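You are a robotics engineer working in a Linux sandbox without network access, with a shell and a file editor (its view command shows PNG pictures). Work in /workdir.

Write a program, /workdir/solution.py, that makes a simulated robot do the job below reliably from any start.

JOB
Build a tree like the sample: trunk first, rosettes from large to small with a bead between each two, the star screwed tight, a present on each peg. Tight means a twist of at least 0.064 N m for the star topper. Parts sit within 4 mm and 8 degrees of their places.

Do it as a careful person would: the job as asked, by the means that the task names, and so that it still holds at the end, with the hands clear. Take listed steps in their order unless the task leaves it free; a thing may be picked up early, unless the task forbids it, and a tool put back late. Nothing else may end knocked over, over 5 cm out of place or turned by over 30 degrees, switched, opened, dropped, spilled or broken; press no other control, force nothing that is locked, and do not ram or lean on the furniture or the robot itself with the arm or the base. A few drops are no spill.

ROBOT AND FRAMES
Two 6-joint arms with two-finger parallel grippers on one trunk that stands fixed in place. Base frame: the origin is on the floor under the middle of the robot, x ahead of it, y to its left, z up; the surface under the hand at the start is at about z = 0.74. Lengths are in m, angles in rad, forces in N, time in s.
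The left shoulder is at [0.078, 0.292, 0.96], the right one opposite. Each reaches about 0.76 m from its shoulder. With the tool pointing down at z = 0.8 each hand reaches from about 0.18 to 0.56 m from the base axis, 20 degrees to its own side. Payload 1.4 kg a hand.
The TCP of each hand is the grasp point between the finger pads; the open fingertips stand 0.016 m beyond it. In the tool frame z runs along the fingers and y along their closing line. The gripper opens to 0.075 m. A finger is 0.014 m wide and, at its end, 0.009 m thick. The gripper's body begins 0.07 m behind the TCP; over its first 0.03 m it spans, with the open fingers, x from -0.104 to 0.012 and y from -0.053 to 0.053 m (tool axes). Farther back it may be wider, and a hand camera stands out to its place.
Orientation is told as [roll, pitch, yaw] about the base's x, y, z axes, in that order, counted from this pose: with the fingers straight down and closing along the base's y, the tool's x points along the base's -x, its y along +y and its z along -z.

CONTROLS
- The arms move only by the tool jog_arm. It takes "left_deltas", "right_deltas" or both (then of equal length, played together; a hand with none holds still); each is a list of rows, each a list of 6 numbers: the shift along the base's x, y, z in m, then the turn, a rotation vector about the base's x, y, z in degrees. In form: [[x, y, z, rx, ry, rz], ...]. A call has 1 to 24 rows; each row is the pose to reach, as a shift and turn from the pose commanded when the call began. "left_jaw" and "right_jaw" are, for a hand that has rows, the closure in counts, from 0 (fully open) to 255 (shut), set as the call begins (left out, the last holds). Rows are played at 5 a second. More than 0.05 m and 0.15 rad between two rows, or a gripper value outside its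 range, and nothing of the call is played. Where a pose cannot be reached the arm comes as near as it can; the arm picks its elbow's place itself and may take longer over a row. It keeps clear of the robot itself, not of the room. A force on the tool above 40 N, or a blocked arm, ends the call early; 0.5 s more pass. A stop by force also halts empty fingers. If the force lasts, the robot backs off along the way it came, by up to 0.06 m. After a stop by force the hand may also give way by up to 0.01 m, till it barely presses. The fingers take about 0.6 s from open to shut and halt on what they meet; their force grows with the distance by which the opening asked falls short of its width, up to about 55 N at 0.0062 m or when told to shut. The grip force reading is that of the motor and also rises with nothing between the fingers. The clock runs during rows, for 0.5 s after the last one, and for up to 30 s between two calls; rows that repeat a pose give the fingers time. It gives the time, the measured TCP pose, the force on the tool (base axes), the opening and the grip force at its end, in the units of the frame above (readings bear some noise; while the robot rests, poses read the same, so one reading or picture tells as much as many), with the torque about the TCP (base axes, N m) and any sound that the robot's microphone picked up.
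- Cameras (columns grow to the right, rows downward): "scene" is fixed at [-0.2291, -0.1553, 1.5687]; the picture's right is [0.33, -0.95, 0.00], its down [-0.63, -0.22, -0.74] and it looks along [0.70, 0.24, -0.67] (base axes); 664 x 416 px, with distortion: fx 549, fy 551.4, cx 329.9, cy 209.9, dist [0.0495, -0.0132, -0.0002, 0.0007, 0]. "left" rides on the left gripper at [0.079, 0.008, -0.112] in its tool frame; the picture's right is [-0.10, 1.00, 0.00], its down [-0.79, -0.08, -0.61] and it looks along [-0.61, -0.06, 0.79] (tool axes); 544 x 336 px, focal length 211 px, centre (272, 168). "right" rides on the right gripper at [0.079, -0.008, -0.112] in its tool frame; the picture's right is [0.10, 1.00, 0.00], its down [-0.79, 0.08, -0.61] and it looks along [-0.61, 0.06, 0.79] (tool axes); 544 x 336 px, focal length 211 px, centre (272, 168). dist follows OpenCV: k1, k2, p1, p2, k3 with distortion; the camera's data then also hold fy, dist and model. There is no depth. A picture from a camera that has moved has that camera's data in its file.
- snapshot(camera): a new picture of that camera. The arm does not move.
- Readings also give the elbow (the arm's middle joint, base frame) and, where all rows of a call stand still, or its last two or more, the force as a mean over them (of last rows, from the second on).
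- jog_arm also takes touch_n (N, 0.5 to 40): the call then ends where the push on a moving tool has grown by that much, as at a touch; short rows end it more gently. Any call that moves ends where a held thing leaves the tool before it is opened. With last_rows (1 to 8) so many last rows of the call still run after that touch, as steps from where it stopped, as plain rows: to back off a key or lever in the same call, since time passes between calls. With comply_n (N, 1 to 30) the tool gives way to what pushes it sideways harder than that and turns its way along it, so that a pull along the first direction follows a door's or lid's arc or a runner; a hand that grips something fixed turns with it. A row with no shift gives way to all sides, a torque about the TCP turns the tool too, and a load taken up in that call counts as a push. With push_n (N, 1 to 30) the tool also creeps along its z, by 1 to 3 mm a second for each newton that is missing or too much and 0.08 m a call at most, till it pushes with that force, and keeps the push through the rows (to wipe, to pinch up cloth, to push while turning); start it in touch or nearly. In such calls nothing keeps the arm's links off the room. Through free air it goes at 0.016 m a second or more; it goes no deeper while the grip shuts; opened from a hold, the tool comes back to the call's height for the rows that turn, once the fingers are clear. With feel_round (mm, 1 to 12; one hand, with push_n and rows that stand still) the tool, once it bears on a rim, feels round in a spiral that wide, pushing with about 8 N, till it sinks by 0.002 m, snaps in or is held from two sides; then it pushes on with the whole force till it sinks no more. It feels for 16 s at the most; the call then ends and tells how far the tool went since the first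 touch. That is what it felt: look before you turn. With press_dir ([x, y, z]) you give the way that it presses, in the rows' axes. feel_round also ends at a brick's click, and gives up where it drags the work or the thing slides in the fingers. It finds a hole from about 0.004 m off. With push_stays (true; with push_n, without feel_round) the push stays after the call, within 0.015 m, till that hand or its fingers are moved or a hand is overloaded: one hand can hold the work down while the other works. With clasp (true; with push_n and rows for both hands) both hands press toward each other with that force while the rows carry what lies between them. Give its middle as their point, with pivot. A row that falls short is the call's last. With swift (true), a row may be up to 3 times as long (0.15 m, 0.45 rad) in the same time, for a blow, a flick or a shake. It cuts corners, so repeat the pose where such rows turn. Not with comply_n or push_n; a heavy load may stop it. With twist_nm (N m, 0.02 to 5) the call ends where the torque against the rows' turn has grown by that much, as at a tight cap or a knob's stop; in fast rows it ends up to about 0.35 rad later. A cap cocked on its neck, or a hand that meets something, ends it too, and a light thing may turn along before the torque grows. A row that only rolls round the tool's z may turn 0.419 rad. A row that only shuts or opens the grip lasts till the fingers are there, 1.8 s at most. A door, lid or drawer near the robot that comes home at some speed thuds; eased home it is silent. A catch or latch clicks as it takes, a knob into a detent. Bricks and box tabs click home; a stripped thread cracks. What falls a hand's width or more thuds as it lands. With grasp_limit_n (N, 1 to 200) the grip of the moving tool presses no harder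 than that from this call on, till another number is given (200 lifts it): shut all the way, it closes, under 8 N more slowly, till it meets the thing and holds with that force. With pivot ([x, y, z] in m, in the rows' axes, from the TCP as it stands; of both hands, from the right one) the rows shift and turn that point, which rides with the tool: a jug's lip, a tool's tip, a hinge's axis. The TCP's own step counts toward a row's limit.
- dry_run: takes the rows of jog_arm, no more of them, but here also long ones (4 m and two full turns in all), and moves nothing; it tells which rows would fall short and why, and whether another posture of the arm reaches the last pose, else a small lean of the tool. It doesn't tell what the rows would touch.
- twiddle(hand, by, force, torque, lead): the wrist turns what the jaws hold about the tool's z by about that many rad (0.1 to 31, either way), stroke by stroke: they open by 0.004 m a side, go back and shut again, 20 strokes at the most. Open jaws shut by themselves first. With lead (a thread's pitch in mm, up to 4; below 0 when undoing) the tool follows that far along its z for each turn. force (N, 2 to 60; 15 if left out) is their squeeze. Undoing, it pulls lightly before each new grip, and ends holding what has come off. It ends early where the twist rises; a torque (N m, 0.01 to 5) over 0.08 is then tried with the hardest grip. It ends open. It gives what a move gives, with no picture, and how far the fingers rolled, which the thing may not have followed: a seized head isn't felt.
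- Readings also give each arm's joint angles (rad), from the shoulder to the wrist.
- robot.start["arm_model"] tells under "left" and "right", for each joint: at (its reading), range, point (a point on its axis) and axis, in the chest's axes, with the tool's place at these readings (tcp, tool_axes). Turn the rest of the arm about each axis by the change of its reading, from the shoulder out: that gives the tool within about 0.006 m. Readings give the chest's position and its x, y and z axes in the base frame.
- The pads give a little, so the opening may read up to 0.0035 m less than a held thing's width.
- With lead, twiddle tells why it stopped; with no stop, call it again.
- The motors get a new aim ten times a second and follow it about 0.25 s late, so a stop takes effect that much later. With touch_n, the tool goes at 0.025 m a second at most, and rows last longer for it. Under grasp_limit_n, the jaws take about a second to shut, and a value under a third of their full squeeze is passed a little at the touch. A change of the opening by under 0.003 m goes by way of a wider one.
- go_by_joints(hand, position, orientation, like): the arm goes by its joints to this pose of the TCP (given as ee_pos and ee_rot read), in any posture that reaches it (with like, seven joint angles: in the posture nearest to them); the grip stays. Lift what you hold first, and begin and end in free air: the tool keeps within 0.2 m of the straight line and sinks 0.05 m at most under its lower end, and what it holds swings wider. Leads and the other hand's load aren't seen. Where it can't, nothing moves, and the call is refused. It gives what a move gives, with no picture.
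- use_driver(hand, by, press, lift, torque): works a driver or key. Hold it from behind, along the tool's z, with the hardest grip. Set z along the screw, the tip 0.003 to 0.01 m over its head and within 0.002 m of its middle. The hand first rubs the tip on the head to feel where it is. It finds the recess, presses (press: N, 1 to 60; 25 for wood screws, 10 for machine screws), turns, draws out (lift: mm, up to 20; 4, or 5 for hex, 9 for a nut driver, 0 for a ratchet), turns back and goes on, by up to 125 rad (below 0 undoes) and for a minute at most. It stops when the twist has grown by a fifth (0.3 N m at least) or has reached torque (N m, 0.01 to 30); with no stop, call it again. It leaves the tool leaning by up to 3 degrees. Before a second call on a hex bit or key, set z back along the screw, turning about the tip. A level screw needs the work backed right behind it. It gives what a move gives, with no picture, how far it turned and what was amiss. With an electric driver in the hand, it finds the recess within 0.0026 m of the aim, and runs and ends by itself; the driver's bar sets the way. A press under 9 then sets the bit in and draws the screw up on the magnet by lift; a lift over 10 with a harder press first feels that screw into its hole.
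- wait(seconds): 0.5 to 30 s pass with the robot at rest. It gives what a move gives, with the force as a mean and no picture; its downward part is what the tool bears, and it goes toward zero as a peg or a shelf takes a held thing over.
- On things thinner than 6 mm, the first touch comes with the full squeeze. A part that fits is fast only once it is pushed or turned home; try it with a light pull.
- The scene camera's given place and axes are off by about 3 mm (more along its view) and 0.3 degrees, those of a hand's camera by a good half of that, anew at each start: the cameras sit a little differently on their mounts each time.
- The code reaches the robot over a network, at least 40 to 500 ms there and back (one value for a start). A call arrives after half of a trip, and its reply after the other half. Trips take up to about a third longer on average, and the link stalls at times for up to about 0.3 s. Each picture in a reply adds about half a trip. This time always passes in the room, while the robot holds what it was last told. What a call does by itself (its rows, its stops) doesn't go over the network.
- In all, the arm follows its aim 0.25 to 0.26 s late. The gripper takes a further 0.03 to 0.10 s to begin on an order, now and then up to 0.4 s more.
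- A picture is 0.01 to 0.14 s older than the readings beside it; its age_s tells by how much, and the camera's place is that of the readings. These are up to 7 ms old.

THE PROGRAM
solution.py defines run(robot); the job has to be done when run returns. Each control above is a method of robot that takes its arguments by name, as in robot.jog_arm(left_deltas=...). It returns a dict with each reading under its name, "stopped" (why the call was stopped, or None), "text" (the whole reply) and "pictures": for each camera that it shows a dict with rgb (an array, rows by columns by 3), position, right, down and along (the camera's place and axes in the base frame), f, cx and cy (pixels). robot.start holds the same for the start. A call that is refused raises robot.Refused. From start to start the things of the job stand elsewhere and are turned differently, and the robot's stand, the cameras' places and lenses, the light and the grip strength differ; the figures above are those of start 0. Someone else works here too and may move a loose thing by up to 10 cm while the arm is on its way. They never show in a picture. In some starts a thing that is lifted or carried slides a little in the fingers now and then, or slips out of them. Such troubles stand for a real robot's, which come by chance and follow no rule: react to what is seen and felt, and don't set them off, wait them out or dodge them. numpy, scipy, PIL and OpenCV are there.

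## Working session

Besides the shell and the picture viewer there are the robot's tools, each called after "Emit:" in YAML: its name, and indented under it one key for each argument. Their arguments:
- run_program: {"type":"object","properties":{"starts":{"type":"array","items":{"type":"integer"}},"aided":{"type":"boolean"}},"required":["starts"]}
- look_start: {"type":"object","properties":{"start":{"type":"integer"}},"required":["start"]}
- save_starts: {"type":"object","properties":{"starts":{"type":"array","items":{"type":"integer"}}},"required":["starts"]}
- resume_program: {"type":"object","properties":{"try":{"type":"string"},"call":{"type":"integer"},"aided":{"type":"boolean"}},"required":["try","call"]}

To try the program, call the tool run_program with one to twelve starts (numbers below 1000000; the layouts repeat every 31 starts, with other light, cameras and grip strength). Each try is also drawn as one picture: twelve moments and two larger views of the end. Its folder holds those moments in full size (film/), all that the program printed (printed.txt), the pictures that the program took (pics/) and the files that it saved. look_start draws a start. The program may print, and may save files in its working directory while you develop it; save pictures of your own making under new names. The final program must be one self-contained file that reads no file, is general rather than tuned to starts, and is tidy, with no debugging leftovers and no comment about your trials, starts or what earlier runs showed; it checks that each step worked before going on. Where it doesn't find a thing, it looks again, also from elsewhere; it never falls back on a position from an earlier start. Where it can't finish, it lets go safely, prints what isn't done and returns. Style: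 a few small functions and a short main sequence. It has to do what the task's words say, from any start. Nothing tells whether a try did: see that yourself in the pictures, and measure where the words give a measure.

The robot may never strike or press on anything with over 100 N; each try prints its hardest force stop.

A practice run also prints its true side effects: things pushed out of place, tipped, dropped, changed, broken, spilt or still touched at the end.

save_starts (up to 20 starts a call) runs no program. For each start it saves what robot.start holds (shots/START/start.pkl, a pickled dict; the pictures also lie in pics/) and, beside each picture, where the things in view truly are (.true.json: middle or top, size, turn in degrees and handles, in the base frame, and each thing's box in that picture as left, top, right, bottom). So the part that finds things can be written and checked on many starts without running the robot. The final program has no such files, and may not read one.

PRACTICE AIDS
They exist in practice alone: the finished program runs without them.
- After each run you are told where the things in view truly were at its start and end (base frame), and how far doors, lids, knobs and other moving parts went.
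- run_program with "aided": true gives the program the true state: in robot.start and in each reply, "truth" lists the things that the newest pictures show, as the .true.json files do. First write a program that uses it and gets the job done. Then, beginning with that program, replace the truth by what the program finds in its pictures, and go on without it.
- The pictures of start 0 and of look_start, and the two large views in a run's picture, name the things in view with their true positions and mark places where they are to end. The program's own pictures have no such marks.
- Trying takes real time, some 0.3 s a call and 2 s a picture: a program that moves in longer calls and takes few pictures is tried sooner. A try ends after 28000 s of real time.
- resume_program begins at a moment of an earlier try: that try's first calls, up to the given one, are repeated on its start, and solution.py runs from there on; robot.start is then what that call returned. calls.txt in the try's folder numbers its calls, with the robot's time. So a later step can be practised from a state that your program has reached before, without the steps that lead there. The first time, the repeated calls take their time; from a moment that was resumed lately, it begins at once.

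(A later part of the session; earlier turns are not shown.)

```bash
cd /workdir; cat src/p1_geom.py src/p2_pic.py
```

```text
"""Builds the paper tree: trunk, rosettes and beads on the rod, the star on top, presents on the pegs."""
import functools
import itertools
from dataclasses import dataclass

import cv2
import numpy as np
from scipy.optimize import least_squares
from scipy.spatial.transform import Rotation

# The work, in metres. Heights of the stand count from the floor, those of parts from their foot.
TABLE, DECK, SHOULDER_OF_ROD, ROD_TOP = 0.740, 0.760, 0.9825, 0.9955
PEG_OFFSET, PEG_HEIGHT, STAR_MIDDLE = 0.088, 0.010, 0.043
ROSETTE_RADII, PAPER_RIM, PAPER_TOP = (0.070, 0.061, 0.052, 0.043, 0.034, 0.026), 0.006, 0.010
RADII = {"trunk": 0.015, "bead": 0.011, "rosette": 0.0105, "present": 0.014, "star": 0.025}
HEIGHTS = {"trunk": 0.028, "bead": 0.016, "rosette": 0.019, "present": 0.030, "star": 0.069}
GRIP_HEIGHTS = {"trunk": 0.009, "bead": 0.003, "rosette": 0.012, "present": 0.009, "star": 0.035}
PATCH_HEIGHTS = {"trunk": 0.014, "bead": 0.008, "rosette": 0.014, "present": 0.021, "star": 0.035}
PATCH_AREAS = {"trunk": 10e-4, "bead": 3.7e-4, "rosette": 3.8e-4, "present": 4.5e-4, "star": 13e-4}
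TREE = [("trunk", RADII["trunk"]),
        *[part for radius in ROSETTE_RADII for part in (("rosette", radius), ("bead", RADII["bead"]))][:-1],
        ("star", RADII["star"])]

# The robot. Points on the hand are given in the tool's axes.
SIDES = ("left", "right")
OTHER = {"left": "right", "right": "left"}
OUTWARD = {"left": 1, "right": -1}
UP = np.array([0.0, 0.0, 1.0])
TOOL_DOWN = np.diag([-1.0, 1.0, -1.0])
UPPER_ARM, FOREARM, FOREARM_BEND, WRIST_DROP = 0.264, 0.2522, 0.2402, 0.0740
WRIST = np.array([-0.044, 0.0, -0.166])
PAD_CORNER = np.array([0.0042, 0.0, 0.016])
CAMERA = np.array([0.079, 0.0, -0.112])
FULL_OPENING, GRIP_FORCE, HOVER = 0.075, 15, 0.013


def unit(v):
    return v / np.linalg.norm(v, axis=-1, keepdims=True)


def cross(a, b):
    return np.array([a[1] * b[2] - a[2] * b[1], a[2] * b[0] - a[0] * b[2], a[0] * b[1] - a[1] * b[0]])


def turn(vector):
    return cv2.Rodrigues(np.asarray(vector, float))[0]


def turn_vector(matrix):
    return Rotation.from_matrix(matrix).as_rotvec()


def heading(degrees):
    return np.array([np.cos(np.radians(degrees)), np.sin(np.radians(degrees)), 0.0])


def bearing(v):
    return np.degrees(np.arctan2(v[1], v[0]))


def wrap(angle, period=360.0):
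    return (angle + period / 2) % period - period / 2


def at_height(point, z):
    return np.array([point[0], point[1], z])


@dataclass
class Pose:
    p: np.ndarray
    R: np.ndarray

    @staticmethod
    def aimed(point, yaw, tilt, local=np.zeros(3)):
        """Fingers heading `yaw` and raised by `tilt` from straight down, with tool point `local` at `point`."""
        R = turn(UP * np.radians(yaw)) @ turn([0, -np.radians(tilt), 0]) @ TOOL_DOWN
        return Pose(point - R @ local, R)

    @staticmethod
    def upright(foot, yaw=0.0):
        return Pose(np.array(foot, float), turn(UP * np.radians(yaw)))

    @property
    def yaw(self):
        return bearing(self.R[:, 1]) - 90

    @property
    def tilt(self):
        return np.degrees(np.arctan2(-self.R[2, 0], -self.R[2, 2]))

    def world(self, local):
        return local @ self.R.T + self.p

    def local(self, world):
        return (world - self.p) @ self.R

    def shifted(self, shift):
        return Pose(self.p + shift, self.R)

    def turned(self, vector, pivot):
        R = turn(vector)
        return Pose(pivot + R @ (self.p - pivot), R @ self.R)

    def carrying(self, other):
        return Pose(self.world(other.p), self.R @ other.R)

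    def seen_from(self, other):
        return Pose(other.local(self.p), other.R.T @ self.R)

    def steps_to(self, goal, shift=0.045, angle=0.13):
        w = turn_vector(goal.R @ self.R.T)
        n = int(max(1, np.ceil(np.linalg.norm(goal.p - self.p) / shift), np.ceil(np.linalg.norm(w) / angle)))
        return [Pose(self.p + (goal.p - self.p) * k / n, turn(w * k / n) @ self.R) for k in range(1, n + 1)]


def arm_base(side):
    return np.array([0.06, 0.3 * OUTWARD[side], 0.96])


def radial(side, point):
    """The heading from an arm's first joint to a point."""
    return bearing(point - arm_base(side))


def posture(side, pose):
    """Points and axes of the six joints for a tool pose, and the room (m) left to the nearest limit."""
    base, wrist, along = arm_base(side), pose.world(WRIST), pose.R[:, 2]
    out = unit(at_height(wrist - base, 0))
    across = cross(UP, out)
    ahead = unit(cross(along, across))
    shoulder, bend = base + 0.02 * out, wrist + WRIST_DROP * cross(ahead, across)
    span = bend - shoulder
    length = np.linalg.norm(span)
    opening = np.arccos(np.clip((UPPER_ARM ** 2 + length ** 2 - FOREARM ** 2) / (2 * UPPER_ARM * length), -1, 1))
    rise = np.arctan2(span[2], span @ out) + opening
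    elbow = shoulder + UPPER_ARM * (np.cos(rise) * out + np.sin(rise) * UP)
    slope = np.arctan2((bend - elbow)[2], (bend - elbow) @ out) - FOREARM_BEND
    pitch = slope - np.arctan2(ahead[2], ahead @ out) + np.pi / 2
    roll = np.arctan2(-pose.R[:, 1] @ ahead, -pose.R[:, 0] @ ahead)
    angles = min(1.536 - abs(pitch), 1.536 - abs(np.arcsin(along @ across)), 2.059 - abs(roll), 3.0 - rise)
    room = min(UPPER_ARM + FOREARM - length, length - 0.10, 0.15 * angles, (wrist - base) @ out - 0.08)
    points = np.array([base, shoulder, elbow, bend, wrist, wrist])
    return points, np.array([UP, across, across, across, ahead, along]), room


def hand_spheres(opening):
    """Spheres (x, y, z, radius) in the tool's axes: first twelve for the fingers, then body and camera."""
    finger = [(-.001, .002, .011, .005), (-.004, .005, -.004, .009), (-.008, .012, -.030, .016),
              (-.002, .020, -.056, .017), (-.035, .012, -.055, .018), (-.070, .012, -.072, .016)]
    fingers = [(x, s * (y + opening / 2), z, r) for x, y, z, r in finger for s in (-1, 1)]
    body = [(x, y, -.084, .017) for x in (-.092, -.069, -.046, -.023, -.001) for y in (-.041, -.014, .014, .041)]
    motor = [(-.044, 0, z, .034) for z in (-.12, -.15, -.18)]
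    camera = [(.084, 0, -.119, .021), (.050, 0, -.130, .012), (.020, 0, -.140, .012)]
    return np.array(fingers + body + motor + camera)


def arm_spheres(joints, axes, pose, opening):
    local = hand_spheres(opening)
    links = np.vstack([np.linspace(joints[2], joints[3], 7), joints[4] + 0.055 * axes[4]])
    return np.vstack([np.c_[pose.world(local[:, :3]), local[:, 3]], np.c_[links, np.full(len(links), 0.04)]])


def gaps_to_columns(spheres, columns):
    """For each sphere, the gap to the nearest upright cylinder (x, y, radius, top)."""
    sideways = np.linalg.norm(spheres[:, None, :2] - columns[:, :2], axis=2) - columns[:, 2]
    above = spheres[:, 2:3] - columns[:, 3]
    return np.hypot(np.maximum(sideways, 0), np.maximum(above, 0)).min(1) - spheres[:, 3]


@dataclass
class Space:
    """What one arm has to keep clear of, and what its hand is like meanwhile."""
    side: str
    columns: np.ndarray
    opening: float
    load: np.ndarray = None
    other_arm: np.ndarray = None

    def gap(self, pose):
        """The least gap round the arm at a pose; far below zero where it can't get there."""
        joints, axes, room = posture(self.side, pose)
        if room < 0.003:
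            return room - 0.1
        spheres = arm_spheres(joints, axes, pose, self.opening)
        least = (spheres[12:, 2] - spheres[12:, 3]).min() - TABLE
        if self.load is not None:
            spheres = np.vstack([spheres, np.c_[pose.world(self.load[:, :3]), self.load[:, 3]]])
        if self.other_arm is not None:
            apart = np.linalg.norm(spheres[:, None, :3] - self.other_arm[:, :3], axis=2)
            least = min(least, (apart - spheres[:, 3:] - self.other_arm[:, 3]).min())
        return min(least, gaps_to_columns(spheres, self.columns).min())

    def route(self, start, goal):
        """The shortest way by at most two via poses that widens its margin as it leaves its ends."""
        base, sign = arm_base(self.side), OUTWARD[self.side]
        vias = [end.shifted(UP * up - heading(end.yaw) * back) for end in (start, goal)
                for up, back in ((.05, 0), (.12, 0), (.02, .06), (.07, .06), (.03, .12), (.14, .10))]
        vias += [Pose.aimed(at_height(base + radius * heading(sign * yaw), z), sign * yaw, np.clip(goal.tilt, 25, 50))
                 for yaw in range(-60, 31, 15) for radius in (.31, .38, .46) for z in (.88, .97, 1.07)]
        nodes = [start, goal, *vias]
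        ends = [(end.p, max(self.gap(end), 0)) for end in (start, goal)]
        lengths = np.array([[np.linalg.norm(a.p - b.p) + 0.15 * np.linalg.norm(a.R - b.R) for b in nodes] for a in nodes])

        @functools.cache
        def slack(a, b):
            least = 1.0
            for pose in nodes[a].steps_to(nodes[b], 0.02, 0.1)[:-1 if b == 1 else None]:
                wanted = min(0.035, *(gap + 0.2 * np.linalg.norm(pose.p - p) for p, gap in ends))
                least = min(least, (self.gap(pose) + 0.002) / (wanted + 0.002))
                if least < 0.3:
                    break
            return least

        inner = [k for k in range(2, len(nodes)) if self.gap(nodes[k]) > 0.01]
        ways = [(0, *via, 1) for count in range(3) for via in itertools.permutations(inner, count)]
        ways.sort(key=lambda way: lengths[way[:-1], way[1:]].sum() + 0.05 * len(way))
        for enough, way in itertools.product((0.85, 0.55, 0.3), ways):
            if all(slack(*leg) >= enough for leg in (way[:2], way[-2:], way[1:3]) if len(leg) == 2):
                return [nodes[k] for k in way[1:]]
        return None


# Hue range (degrees) and least saturation of each material, in log ratios of red, green and blue.
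COLOURS = {"red": (-15, 22, 0.40), "brown": (22, 50, 0.17), "wood": (48, 76, 0.17),
           "gold": (62, 92, 0.40), "brass": (52, 92, 0.22), "green": (112, 178, 0.22)}


class Picture:
    """One camera picture with white-balanced colour classes and the camera's pose."""

    def __init__(self, name, data, tool=None, opening=0.0):
        self.name, self.tool, self.read_tool, self.opening = name, tool, tool, opening
        rgb = data["rgb"].astype(np.float32)
        axes = np.column_stack([data["right"], data["down"], data["along"]])
        self.read = self.pose = Pose(np.array(data["position"]), Rotation.from_matrix(axes).as_matrix())
        self.f = np.array([data["f"], data.get("fy", data["f"])])
        self.centre = np.array([data["cx"], data["cy"]]) - 0.5
        self.dist = np.array(data.get("dist", np.zeros(5)), float)
        logs = np.log(rgb + 6)
        ratios = logs[..., :2] - logs[..., 1:]
        plain = (rgb.min(2) > 70) & (rgb.max(2) < 250)
        ratios -= np.median(ratios[plain], axis=0)
        self.saturation = np.hypot(ratios[..., 0], ratios[..., 1])
        self.hue = np.degrees(np.arctan2(ratios[..., 1], ratios[..., 0]))
        self.light = rgb.mean(2) / np.median(rgb[plain])
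        self.linear = (rgb / 255) ** 2.2
        self.shares = {"dark": np.clip((0.55 - self.light) * 5 + 0.5, 0, 1) * (self.saturation < 0.2)}

    def colour(self, *names):
        """How much each pixel looks like one of these materials, from 0 to 1."""
        for name in set(names) - set(self.shares):
            low, high, least = COLOURS[name]
            self.shares[name] = (np.clip(np.minimum(self.hue - low, high - self.hue) / 8 + 0.5, 0, 1)
                                 * np.clip((self.saturation / least - 1) * 1.5 + 0.5, 0, 1) * (self.light > 0.05))
        return np.minimum(sum(self.shares[name] for name in names), 1).astype(np.float32)

    def project(self, points, pose=None):
        local = (pose or self.pose).local(points)
        flat = local[..., :2] / np.maximum(local[..., 2:], 1e-3)
        r2 = (flat ** 2).sum(-1, keepdims=True)
        return flat * (1 + self.dist[0] * r2 + self.dist[1] * r2 ** 2) * self.f + self.centre

    def rays(self, pixels):
        flat = (np.asarray(pixels, float) - self.centre) / self.f
        r2 = (flat ** 2).sum(-1, keepdims=True)
        flat = flat / (1 + self.dist[0] * r2 + self.dist[1] * r2 ** 2)
        return unit(np.concatenate([flat, np.ones_like(r2)], axis=-1)) @ self.pose.R.T

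    def on_plane(self, pixels, z):
        rays = self.rays(pixels)
        return self.pose.p + rays * (z - self.pose.p[2]) / np.minimum(rays[..., 2:], -1e-3)

    def scale(self, point):
        """Pixels per metre at a point."""
        return self.f[0] / max(self.pose.local(point)[2], 1e-3)

    def shows(self, points, margin=3):
        pixels = self.project(points)
        return ((pixels > margin) & (pixels < np.array(self.light.shape[::-1]) - 1 - margin)).all(-1)


def sample(image, pixels):
    pixels = np.asarray(pixels, np.float32)
    flat = pixels.reshape(-1, pixels.shape[-2], 2)
    values = cv2.remap(image.astype(np.float32), flat[..., 0], flat[..., 1], cv2.INTER_LINEAR)
    return values.reshape(pixels.shape[:-1] + image.shape[2:])


@dataclass
class Shape:
    """A union of convex pieces with its colours; `shown` is the range of heights where its outline can be trusted."""
    colours: tuple
    pieces: list
    shown: tuple = (-1.0, 1.0)


def lathe(*profile):
    angles = np.linspace(0, 2 * np.pi, 40, endpoint=False)
    return np.array([(r * np.cos(a), r * np.sin(a), z) for r, z in profile for a in angles])


def star_arm(degrees):
    corners = [(0, 0), (0.0143, degrees - 36), (0.026, degrees), (0.0143, degrees + 36)]
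    return np.array([(r * np.sin(np.radians(a)), y, STAR_MIDDLE + r * np.cos(np.radians(a)))
                     for r, a in corners for y in (-0.005, 0.005)])


def fingertip(sign):
    corners = [(.0042, 0, 0), (.0042, .002, 0), (-.0058, 0, 0), (-.0058, .002, 0),
               (.0057, 0, -.02), (.0057, .006, -.02), (-.0258, 0, -.02), (-.0258, .006, -.02)]
    return Shape(("dark",), [np.array(corners) * [1, sign, 1]], (-0.014, 1))


SHAPES = {
    "trunk": Shape(("brown",), [lathe((.0148, 0), (.0148, .028))]),
    "bead": Shape(("red",), [lathe((.0078, 0), (.0096, .002), (.0107, .005), (.0108, .008),
                                   (.0107, .011), (.0096, .014), (.0078, .016))]),
    "rosette": Shape(("gold",), [lathe((.0103, .009), (.0103, .019))], (.011, 1)),
    "present": Shape(("red", "brown", "gold"), [lathe((.014, 0), (.014, .024))]),
    "star": Shape(("brass",), [lathe((.0118, 0), (.0118, .0083), (.0056, .0168)), lathe((.0056, .01), (.0056, .03)),
                               *map(star_arm, range(0, 360, 72))]),
    "peg": Shape(("wood",), [lathe((.004, -PEG_HEIGHT), (.004, 0))]),
}


def bare_rod(bare_from):
    """The rod down from its tip, as far as no part covers it."""
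    shoulder, end = SHOULDER_OF_ROD - ROD_TOP, max(bare_from - ROD_TOP, -0.11)
    wood = [lathe((.004, end), (.004, shoulder))] if end < shoulder - 0.005 else []
    return Shape(("wood", "brass"), wood + [lathe((.0028, shoulder), (.0028, 0))], (end + 0.004, 1))


def outline(picture, shape, pose, spacing=1.5):
    """Points on the silhouette in the shape's own axes, and their outward normals in the picture."""
    rims = []
    for piece in shape.pieces:
        hull = cv2.convexHull(picture.project(pose.world(piece)).astype(np.float32), returnPoints=False)[:, 0]
        rim = piece[np.r_[hull, hull[0]]]
        rims.append((rim, picture.project(pose.world(rim)).astype(np.float32)))
    points, normals = [], []
    for rim, pixels in rims:
        edges = np.diff(pixels, axis=0)
        run = np.r_[0, np.cumsum(np.linalg.norm(edges, axis=1))]
        marks = np.arange(spacing / 2, run[-1], max(spacing, run[-1] / 400))
        here = np.column_stack([np.interp(marks, run, column) for column in rim.T])
        keep = (here[:, 2] > shape.shown[0]) & (here[:, 2] < shape.shown[1]) & picture.shows(pose.world(here))
        for other in (other for _, other in rims if other is not pixels):
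            keep &= np.array([cv2.pointPolygonTest(other, pixel, True) < -0.3
                              for pixel in picture.project(pose.world(here)).tolist()], bool)
        points.append(here[keep])
        normals.append(unit(edges[np.searchsorted(run, marks[keep]) - 1, ::-1] * [1, -1]))
    return np.vstack(points), np.vstack(normals)


def find_edges(picture, member, pixels, normals, reach):
    """Along each normal: how far off the material's edge lies, to a fraction of a pixel, and how clear it is."""
    steps = np.arange(-reach - 2, reach + 2.01, 0.5)
    values = sample(member, pixels[:, None] + steps[:, None] * normals[:, None])
    windows = np.lib.stride_tricks.sliding_window_view(values, 9, axis=1)
    contrast = windows[..., :4].mean(2) - windows[..., 5:].mean(2)
    best = np.argmax(contrast - 0.02 * np.abs(steps[4:-4]), axis=1)
    offset, clear = steps[4:-4][best], contrast[np.arange(len(best)), best]
    for _ in range(2):
        line = pixels[:, None] + (offset[:, None] + np.linspace(-2, 2, 17))[..., None] * normals[:, None]
        colours = sample(picture.linear, line)
        jump = colours[:, 0] - colours[:, -1]
        inside = ((colours - colours[:, -1:]) * jump[:, None]).sum(2) / ((jump ** 2).sum(1, keepdims=True) + 1e-6)
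        offset = offset + np.clip(4 * np.clip(inside, 0, 1).mean(1) - 2, -1, 1)
    strength = np.linalg.norm(colours[:, 0] ** 0.45 - colours[:, -1] ** 0.45, axis=1)
    return offset, np.clip(clear, 0, 1) * np.clip(strength / 0.12, 0, 1), line[:, -1]


@dataclass
class Fit:
    pose: Pose
    support: float


def fit_shape(picture, shape, pose, depth=0.0, lean=0.0, reach=3.0, held=False):
    """Shifts the shape across the view, and along it or leaning by the given spreads, till its outline fits."""
    member = picture.colour(*shape.colours)
    view = unit(pose.p - picture.pose.p)
    side = unit(cross(view, pose.R[:, 2]))
    moves = np.array([side, cross(side, view), view])
    spread = np.array([0.02, 0.02, depth + 1e-7, lean + 1e-7])

    def moved(state):
        return Pose(pose.p + state[:3] @ moves, turn(view * state[3]) @ pose.R)

    state, support = np.zeros(4), 0.0
    for search in (reach, 2.0, 1.5):
        points, normals = outline(picture, shape, moved(state))
        if len(points) < 6:
            return Fit(pose, 0.0)
        pixels = picture.project(moved(state).world(points))
        miss, clear, beyond = find_edges(picture, member, pixels, normals, search)
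        if held:
            clear = clear * (sample(picture.colour("dark"), beyond) < 0.4)
        slopes = np.column_stack([((picture.project(moved(state + nudge).world(points)) - pixels) * normals).sum(1)
                                  for nudge in np.eye(4) * 1e-4]) / 1e-4
        step = np.zeros(4)
        for width in (search, 1.0, 0.5, 0.5):
            weights = clear ** 2 / (1 + ((miss - slopes @ step) / width) ** 2) ** 2 / 0.4 ** 2
            step = np.linalg.solve(slopes.T * weights @ slopes + np.diag(spread ** -2.0),
                                   slopes.T @ (weights * miss) - state / spread ** 2)
        state = state + step
        support = np.mean((clear > 0.35) & (np.abs(miss - slopes @ step) < 0.9))
    return Fit(moved(state), support)


def search_shape(picture, shape, pose, radius):
    """The place across the view, within a radius, where the picture holds most of a blob of this shape."""
    pieces = [picture.project(pose.world(piece)) for piece in shape.pieces]
    reach = int(radius * picture.scale(pose.p)) + 1
    low = np.floor(np.vstack(pieces).min(0)).astype(int) - 4
    size = np.ceil(np.vstack(pieces).max(0)).astype(int) + 4 - low
    if size.max() > 600 or reach > 300:
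        return Fit(pose, 0.0)
    body = np.zeros(size[::-1], np.uint8)
    for pixels in pieces:
        cv2.fillConvexPoly(body, cv2.convexHull(np.round((pixels - low) * 8).astype(np.int32)), 1, shift=3)
    pattern = 1.6 * body - 0.6 * cv2.dilate(body, np.ones((7, 7), np.uint8))
    window = cv2.warpAffine(picture.colour(*shape.colours), np.float32(np.c_[np.eye(2), reach - low]),
                            tuple(size + 2 * reach))
    scores = cv2.matchTemplate(window, pattern.astype(np.float32), cv2.TM_CCORR).ravel() / body.sum()
    shifts = np.stack(np.meshgrid(*[np.arange(-reach, reach + 1)] * 2), axis=-1).reshape(-1, 2)
    best = np.argmax(scores - 0.1 * (shifts ** 2).sum(1) / reach ** 2)
    ray = picture.rays(picture.project(pose.p) + shifts[best])
    return Fit(Pose(picture.pose.p + ray * np.linalg.norm(pose.p - picture.pose.p), pose.R), scores[best])


def locate(picture, shape, pose, radius, **freedom):
    return fit_shape(picture, shape, search_shape(picture, shape, pose, radius).pose, **freedom)
```

```bash
cd /workdir; cat src/p3_map.py src/p4_rig.py
```

```text
class Calibration:
    """How a hand and a camera truly lie: six joint offsets, a shift of the arm, and the camera's seat."""
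    SPREAD = np.r_[np.radians([.5, .6, .6, 2.2, 2.2, 2.2]), [.004] * 3, .0015, .0015, .003, np.radians([.25] * 3)]

    def __init__(self, name):
        self.name, self.values, self.shift = name, np.zeros(15), np.zeros(3)

    def set(self, values, pictures):
        self.values, self.shift = values, np.zeros(3)
        if self.name in SIDES:
            rest = Pose.aimed(arm_base(self.name) + [0.24, 0, 0], 0, 0)
            self.shift = values[6:9] + rest.p - self.true(rest).p
        for picture in pictures:
            if picture.name == self.name:
                self.correct(picture)

    def true(self, read):
        points, axes, _ = posture(self.name, read)
        for point, axis, offset in zip(points[::-1], axes[::-1], self.values[5::-1]):
            read = read.turned(axis * offset, point)
        return read.shifted(self.shift)

    def reading(self, true):
        read = true
        for _ in range(3):
            read = read.carrying(true.seen_from(self.true(read)))
        return read

    def correct(self, picture):
        picture.pose = picture.read.carrying(Pose(self.values[9:12], turn(self.values[12:])))
        if self.name in SIDES:
            picture.tool = self.true(picture.read_tool)
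            picture.pose = picture.tool.carrying(picture.pose.seen_from(picture.read_tool))
        return picture


@dataclass(eq=False)
class Thing:
    kind: str
    pose: Pose
    radius: float

    @property
    def height(self):
        return HEIGHTS[self.kind]

    @property
    def middle(self):
        return self.pose.world(UP * self.height / 2)


@dataclass(eq=False)
class Sighting:
    """Where a picture shows the middle of a part's coloured patch."""
    picture: Picture
    kind: str
    pixel: np.ndarray

    @property
    def foot(self):
        return at_height(self.picture.on_plane(self.pixel, TABLE + PATCH_HEIGHTS[self.kind]), TABLE)


def blobs(picture, colour):
    """Middle, pixel count and surrounding pixels of each patch of a colour."""
    mask = cv2.morphologyEx((picture.colour(colour) > 0.5).astype(np.uint8), cv2.MORPH_CLOSE, np.ones((2, 2)),
                            anchor=(0, 0))
    count, labels, stats, middles = cv2.connectedComponentsWithStats(mask)
    for label in np.flatnonzero(stats[:, 4] >= 10)[1:]:
        patch = (labels == label).astype(np.uint8)
        yield middles[label], stats[label, 4], cv2.dilate(patch, np.ones((7, 7))) > patch


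def spot_parts(picture):
    """Patches of colour that may be loose parts, told apart by their size and what lies round them."""
    found = []
    for colour in ("brown", "red", "gold", "brass"):
        for pixel, area, rim in blobs(picture, colour):
            red, green, gold = (picture.colour(name)[rim].mean() for name in ("red", "green", "gold"))
            kind = {"brown": "trunk" if gold + red < 0.15 else None, "red": "bead" if gold < 0.06 else None,
                    "gold": "present" if red > 0.1 else "rosette" if green > 0.35 else None,
                    "brass": "star" if red < 0.1 and green < 0.5 else None}[colour]
            if kind:
                sighting = Sighting(picture, kind, pixel)
                size = area / picture.scale(sighting.foot) ** 2 / PATCH_AREAS[kind]
                if 0.4 < size < 2.5 and np.all(np.abs(sighting.foot[:2] - [0.52, 0]) < [0.38, 0.7]):
                    found.append(sighting)
    return found


def group_sightings(sightings, gate):
    """Sightings of one kind that meet on the table, one for each picture, the best attested first."""
    groups, feet = [], {sighting: sighting.foot for sighting in sightings}

    def company(leader):
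        near = {s: np.linalg.norm(foot - feet[leader]) for s, foot in feet.items() if s.kind == leader.kind}
        return list({s.picture: s for s in sorted(near, key=near.get, reverse=True) if near[s] < gate}.values())

    while feet:
        groups.append(max(map(company, feet), key=len))
        for sighting in groups[-1]:
            del feet[sighting]
    return groups


def middle_of(group):
    weights = [(s.picture.scale(s.foot) * s.picture.rays(s.pixel)[2]) ** 2 for s in group]
    return np.average([s.foot for s in group], axis=0, weights=weights)


def sharpened(sightings):
    """The sightings whose outline bears them out, set to a fraction of a pixel."""
    kept = []
    for s in sightings:
        fit = fit_shape(s.picture, SHAPES[s.kind], Pose.upright(s.foot))
        if s.kind == "star":
            kept.append(s)
        elif fit.support > 0.55:
            kept.append(Sighting(s.picture, s.kind, s.picture.project(fit.pose.world(UP * PATCH_HEIGHTS[s.kind]))))
    return kept


def guess_wrist_offsets(calibration, sightings, settled):
    """Tries wrist offsets on a grid for the best agreement of one hand's sightings with each other and the rest."""
    own = [s for s in sightings if s.picture.name == calibration.name]
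    others = [s for s in sightings if s.picture.name in settled]
    pairs = np.array([[a.kind == b.kind and a.picture is not b.picture for b in own + others] for a in own])
    fixed = [s.foot for s in others]

    def agreement(degrees):
        calibration.set(np.r_[0, 0, 0, np.radians(degrees), np.zeros(9)], {s.picture for s in own})
        feet = np.array([s.foot for s in own] + fixed)
        gaps = ((feet[:len(own), None] - feet) ** 2).sum(2)
        return (np.exp(-gaps / (2 * 0.012 ** 2)) * pairs).sum() - 0.05 * np.square(degrees).sum()

    if own:
        agreement(max(itertools.product(np.arange(-6.8, 6.9, 1.7), repeat=3), key=agreement))


def spot_fingertips(picture):
    """Each fingertip's place in the tool's axes, and the pixel where it shows."""
    for sign in (-1, 1):
        tip = np.array([0, sign * picture.opening / 2, PAD_CORNER[2]])
        fit = fit_shape(picture, fingertip(sign), Pose(picture.tool.world(tip), picture.tool.R), reach=7.0)
        if fit.support > 0.75:
            yield picture, tip, picture.project(fit.pose.p)


def adjust(calibrations, pictures, groups, tips, noise):
    """Fits the calibrations and the parts' places to all sightings at once."""
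    groups = [group for group in groups if len(group) > 1 and group[0].kind != "star"]
    heights = [TABLE + PATCH_HEIGHTS[group[0].kind] for group in groups]
    seen = {picture: [(k, s.pixel) for k, group in enumerate(groups) for s in group if s.picture is picture]
            for picture in pictures}
    spread = np.tile(Calibration.SPREAD, len(calibrations))

    def misses(x):
        for calibration, values in zip(calibrations.values(), (x[:len(spread)] * spread).reshape(-1, 15)):
            if (calibration.values != values).any():
                calibration.set(values, pictures)
        points = np.column_stack([x[len(spread):].reshape(-1, 2) / 1000, heights])
        pixels = [picture.project(points[k]) - pixel for picture in pictures for k, pixel in seen[picture]]
        pixels += [picture.project(picture.tool.world(tip)) - pixel for picture, tip, pixel in tips]
        errors = np.ravel(pixels) / noise
        return np.r_[x[:len(spread)], np.sign(errors) * np.sqrt(4 * np.log1p(errors ** 2 / 4))]

    start = np.r_[np.concatenate([c.values for c in calibrations.values()]) / spread,
                  np.ravel([middle_of(group)[:2] * 1000 for group in groups])]
    misses(least_squares(misses, start, max_nfev=12, ftol=1e-3).x)


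def rosette_radius(pictures, foot):
    """The size whose paper best covers the green round a hub."""
    radii, reaches = np.arange(0.014, 0.085, 0.001), []
    for picture, angle in itertools.product(pictures, range(0, 360, 15)):
        spoke = foot + UP * 0.005 + np.outer(radii, heading(angle))
        if abs(heading(angle) @ unit(foot - picture.pose.p)) < 0.6 and picture.shows(spoke[[0, 10]]).all():
            green = sample(picture.colour("green"), picture.project(spoke))
            end = np.argmax(np.cumsum(green - 0.5) - 0.3 * np.cumsum(np.cumsum(green < 0.2) > 8))
            if green[:end + 1].mean() > 0.6 and picture.shows(spoke[min(end + 4, len(radii) - 1)]):
                reaches.append(radii[end] + PAPER_RIM)
    return np.median(reaches or [0.0])


def star_pose(pictures, foot, yaws=range(0, 180, 10), radius=0.012):
    """The star's place and the direction of its plate, from its silhouettes."""
    pictures = [picture for picture in pictures if picture.shows(foot + UP * STAR_MIDDLE, 10)]

    def fits(yaw):
        return [search_shape(picture, SHAPES["star"], Pose.upright(foot, yaw), radius) for picture in pictures]

    def score(yaw):
        return sum(fit.support * picture.scale(foot) for fit, picture in zip(fits(yaw), pictures))

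    yaw = max(max(yaws, key=score) + np.arange(-6, 7, 3), key=score)
    group = [Sighting(picture, "star", picture.project(fit.pose.world(UP * PATCH_HEIGHTS["star"])))
             for fit, picture in zip(fits(yaw), pictures) if fit.support > 0.55]
    return Pose.upright(middle_of(group), yaw) if group else None


def find_parts(pictures, sightings):
    """The loose parts that at least two pictures agree on."""
    things = []
    for group in group_sightings(sightings, 0.018):
        kind, foot = group[0].kind, middle_of(group)
        if len(group) < 2 or any(np.linalg.norm(foot - thing.pose.p) < 0.02 for thing in things):
            continue
        pose = star_pose(pictures, foot) if kind == "star" else Pose.upright(foot)
        radius = rosette_radius(pictures, foot) if kind == "rosette" else RADII[kind]
        if pose and radius:
            things.append(Thing(kind, pose, radius))
    return things


def evidence(pictures, colour, points):
    return sum(sample(picture.colour(colour), picture.project(points)).mean(-1) for picture in pictures)


def find_upright(pictures, colour, low, high, step, heights):
    """Where, between two corners, an upright line shows most of a colour; and how much."""
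    grid = np.stack(np.meshgrid(*(np.arange(a, b, step) for a, b in zip(low, high)), 0), axis=-1).reshape(-1, 3)
    scores = np.concatenate([evidence(pictures, colour, part[:, None] + np.outer(np.linspace(*heights, 12), UP))
                             for part in np.array_split(grid, len(grid) // 20000 + 1)])
    top = (scores >= 0.9 * scores.max()) & (np.linalg.norm(grid - grid[scores.argmax()], axis=1) < 8 * step)
    return grid[top].mean(0), scores.max()


def find_stand(pictures, bare_from):
    """The stand's pose at the rod's tip, from the rod above `bare_from` and the two pegs."""
    near, _ = find_upright(pictures, "wood", (0.3, -0.3), (0.75, 0.3), 0.003, (bare_from, SHOULDER_OF_ROD))
    rod, score = find_upright(pictures, "wood", near[:2] - 0.006, near[:2] + 0.006, 0.0005, (bare_from, SHOULDER_OF_ROD))
    yaws = np.arange(0, 180, 0.5)
    marks = evidence(pictures, "wood", np.array([
        [at_height(rod + sign * PEG_OFFSET * heading(yaw), DECK + share * PEG_HEIGHT)
         for sign in (-1, 1) for share in (0.3, 0.7)] for yaw in yaws]))
    return Pose.upright(at_height(rod, ROD_TOP), yaws[marks.argmax()]) if score > 1.2 and marks.max() > 0.7 else None


def find_sample(pictures, stand):
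    """The foot of the sample tree, which stands behind the work."""
    return find_upright(pictures, "green", stand.p[:2] + [0.22, -0.4], stand.p[:2] + [0.55, 0.4], 0.006, (0.8, 0.92))[0]


class Trouble(Exception):
    """A step did not work; the message says what was seen or felt."""


class Hands:
    """The robot, moved in true poses. It tracks where each arm was told to be."""

    def __init__(self, robot):
        self.robot, self.state = robot, robot.start
        self.calibrations = {name: Calibration(name) for name in (*SIDES, "scene")}
        self.told = {side: self.read(side) for side in SIDES}

    def read(self, side):
        angles = self.state[side + "_ee_rot"]
        return Pose(np.array(self.state[side + "_ee_pos"]), Rotation.from_euler("xyz", angles).as_matrix() @ TOOL_DOWN)

    def pose(self, side):
        return self.calibrations[side].true(self.read(side))

    def aim(self, side):
        return self.calibrations[side].true(self.told[side])

    def opening(self, side):
        return self.state[side + "_gripper_width"]

    def spheres(self, side):
        pose = self.pose(side)
        return arm_spheres(*posture(side, pose)[:2], pose, self.opening(side))

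    def snap(self, name):
        data = self.robot.snapshot(camera=name)["pictures"][name]
        hand = (self.read(name), self.opening(name)) if name in SIDES else ()
        return self.calibrations[name].correct(Picture(name, data, *hand))

    def play(self, side, poses, step=0.04, angle=0.13, opening=None, **options):
        """Moves through the poses; returns why the arm stopped short of the last, if it did."""
        rows = [self.told[side]]
        for pose in poses:
            rows += rows[-1].steps_to(self.calibrations[side].reading(pose), step, angle)
        if opening is not None:
            options[side + "_jaw"] = int(np.clip(round(255 * (1 - opening / FULL_OPENING)), 0, 255))
        for first in range(1, len(rows), 24):
            told, batch = self.told[side], rows[first:first + 24]
            deltas = [np.r_[row.p - told.p, np.degrees(turn_vector(row.R @ told.R.T))].tolist() for row in batch]
            self.state = self.robot.jog_arm(**{side + "_deltas": deltas}, **options)
            stop = self.state["stopped"] or next((key for key in self.state if "out of reach" in key), None)
            self.told[side] = self.read(side) if stop else batch[-1]
            if stop:
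                return stop
        return None

    def move(self, side, *poses, **options):
        stop = self.play(side, poses, **options)
        if stop:
            raise Trouble(f"the {side} arm stopped: {stop}")

    def trust_reading(self, side, share=1.0):
        """Takes a share of the arm's lag in free air as lasting, so that the next move makes up for it."""
        told, read = self.told[side], self.read(side)
        self.told[side] = Pose(told.p + share * (read.p - told.p), turn(share * turn_vector(read.R @ told.R.T)) @ told.R)

    def settle(self, side, goal, tolerance, point=PAD_CORNER):
        """Nudges the arm till a point of the tool lies within (sideways, vertical) limits of its goal."""
        for _ in range(5):
            miss = self.pose(side).world(point) - goal.world(point)
            if np.linalg.norm(miss[:2]) < tolerance[0] and abs(miss[2]) < tolerance[1]:
                break
            self.told[side] = self.told[side].shifted(miss * [0.9, 0.9, 0.7])
            self.move(side, goal)

    def set_fingers(self, side, opening, force=None):
        options = {"grasp_limit_n": force} if force else {}
        self.play(side, [self.aim(side)] * (5 if force else 2), opening=opening, **options)
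        return self.opening(side)


class Bench:
    """What is known of the work: the stand, the sample, the loose parts and those in place."""

    def __init__(self):
        self.stand = self.sample = self.table = None
        self.loose, self.tree, self.presents = [], [], {}

    @property
    def stack_top(self):
        return DECK + sum(part.height for part in self.tree)

    def peg(self, side):
        """The pose of the top of the peg on one arm's side."""
        tops = [self.stand.world(np.array([sign * PEG_OFFSET, 0, DECK + PEG_HEIGHT - ROD_TOP])) for sign in (-1, 1)]
        return Pose.upright(max(tops, key=lambda top: top[1] * OUTWARD[side]))

    def shift_stand(self, stand):
        for part in [*self.tree, *self.presents.values()]:
            part.pose = stand.carrying(part.pose.seen_from(self.stand))
        self.stand = stand

    def whole_tree(self):
        feet = DECK + np.cumsum([0] + [HEIGHTS[kind] for kind, _ in TREE])
        return [Thing(kind, Pose.upright(at_height(self.stand.p, z)), radius) for (kind, radius), z in zip(TREE, feet)]

    def columns(self, things):
        """The robot's body, the room and the given things as upright cylinders (x, y, radius, top)."""
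        columns = [(-99.84, 0, 100, 0.875), *((*arm_base(side)[:2], 0.07, 1.04) for side in SIDES)]
        if self.stand:
            deck = [(x, 0, .061) for x in (-.048, 0, .048)] + [(x, y, .025) for x in (-.083, .083) for y in (-.035, .035)]
            columns += [(*self.stand.world(np.array([x, y, 0]))[:2], radius, DECK) for x, y, radius in deck]
            columns += [(*self.stand.p[:2], 0.004, ROD_TOP), (*self.sample[:2], 0.11, 0.8), (*self.sample[:2], 0.06, 1.06)]
            columns += [(0.5, sign * (100 + max(0.52, (sign * self.table[:, 1]).max() + 0.08)), 100, 2) for sign in (-1, 1)]
        for thing in things:
            top = thing.middle[2] + thing.height / 2
            if thing.kind == "rosette":
                columns.append((*thing.middle[:2], thing.radius, top - thing.height + PAPER_TOP))
            columns.append((*thing.middle[:2], RADII[thing.kind], top))
        return np.array(columns)

    def things(self, without=None):
        return [thing for thing in [*self.loose, *self.tree, *self.presents.values()] if thing is not without]

    def may_be_loose(self, sighting):
        """False for what shows of the sample, of the parts in place, or of other work."""
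        foot, ray = sighting.foot, sighting.picture.rays(sighting.pixel)
        hidden = any(np.linalg.norm(cross(part.middle - sighting.picture.pose.p, ray)) < part.height * 0.8
                     for part in [*self.tree, *self.presents.values()])
        return (not hidden and np.linalg.norm((foot - self.sample)[:2]) > 0.135 and foot[0] < self.sample[0]
                and abs(foot[1] - self.stand.p[1]) < 0.58)

    def sightings(self, pictures):
        return sharpened([s for picture in pictures for s in spot_parts(picture) if self.may_be_loose(s)])

    def calibrate(self, calibrations, pictures):
        """Learns the arms' and cameras' errors from the first pictures; False if they don't show the stand."""
        sightings = [s for picture in pictures for s in spot_parts(picture)]
        guess_wrist_offsets(calibrations["left"], sightings, ["scene"])
        guess_wrist_offsets(calibrations["right"], sightings, ["scene", "left"])
        tips = [tip for picture in pictures if picture.name in SIDES for tip in spot_fingertips(picture)]
        adjust(calibrations, pictures, group_sightings(sightings, 0.025), tips, noise=1.5)
        for noise in (0.8, 0.3):
            self.stand = find_stand(pictures, DECK + 0.01)
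            if not self.stand:
                return False
            self.sample = find_sample(pictures, self.stand)
            adjust(calibrations, pictures, group_sightings(self.sightings(pictures), 0.02), tips, noise)
        return True

    def update(self, pictures):
        stand = find_stand(pictures, self.stack_top + 0.005) if self.stack_top < SHOULDER_OF_ROD - 0.03 else None
        if stand:
            self.shift_stand(stand)
        self.loose = find_parts(pictures, self.sightings(pictures))
        if self.table is None:
            self.table = np.array([self.stand.p[:2], *(thing.pose.p[:2] for thing in self.loose)])
```

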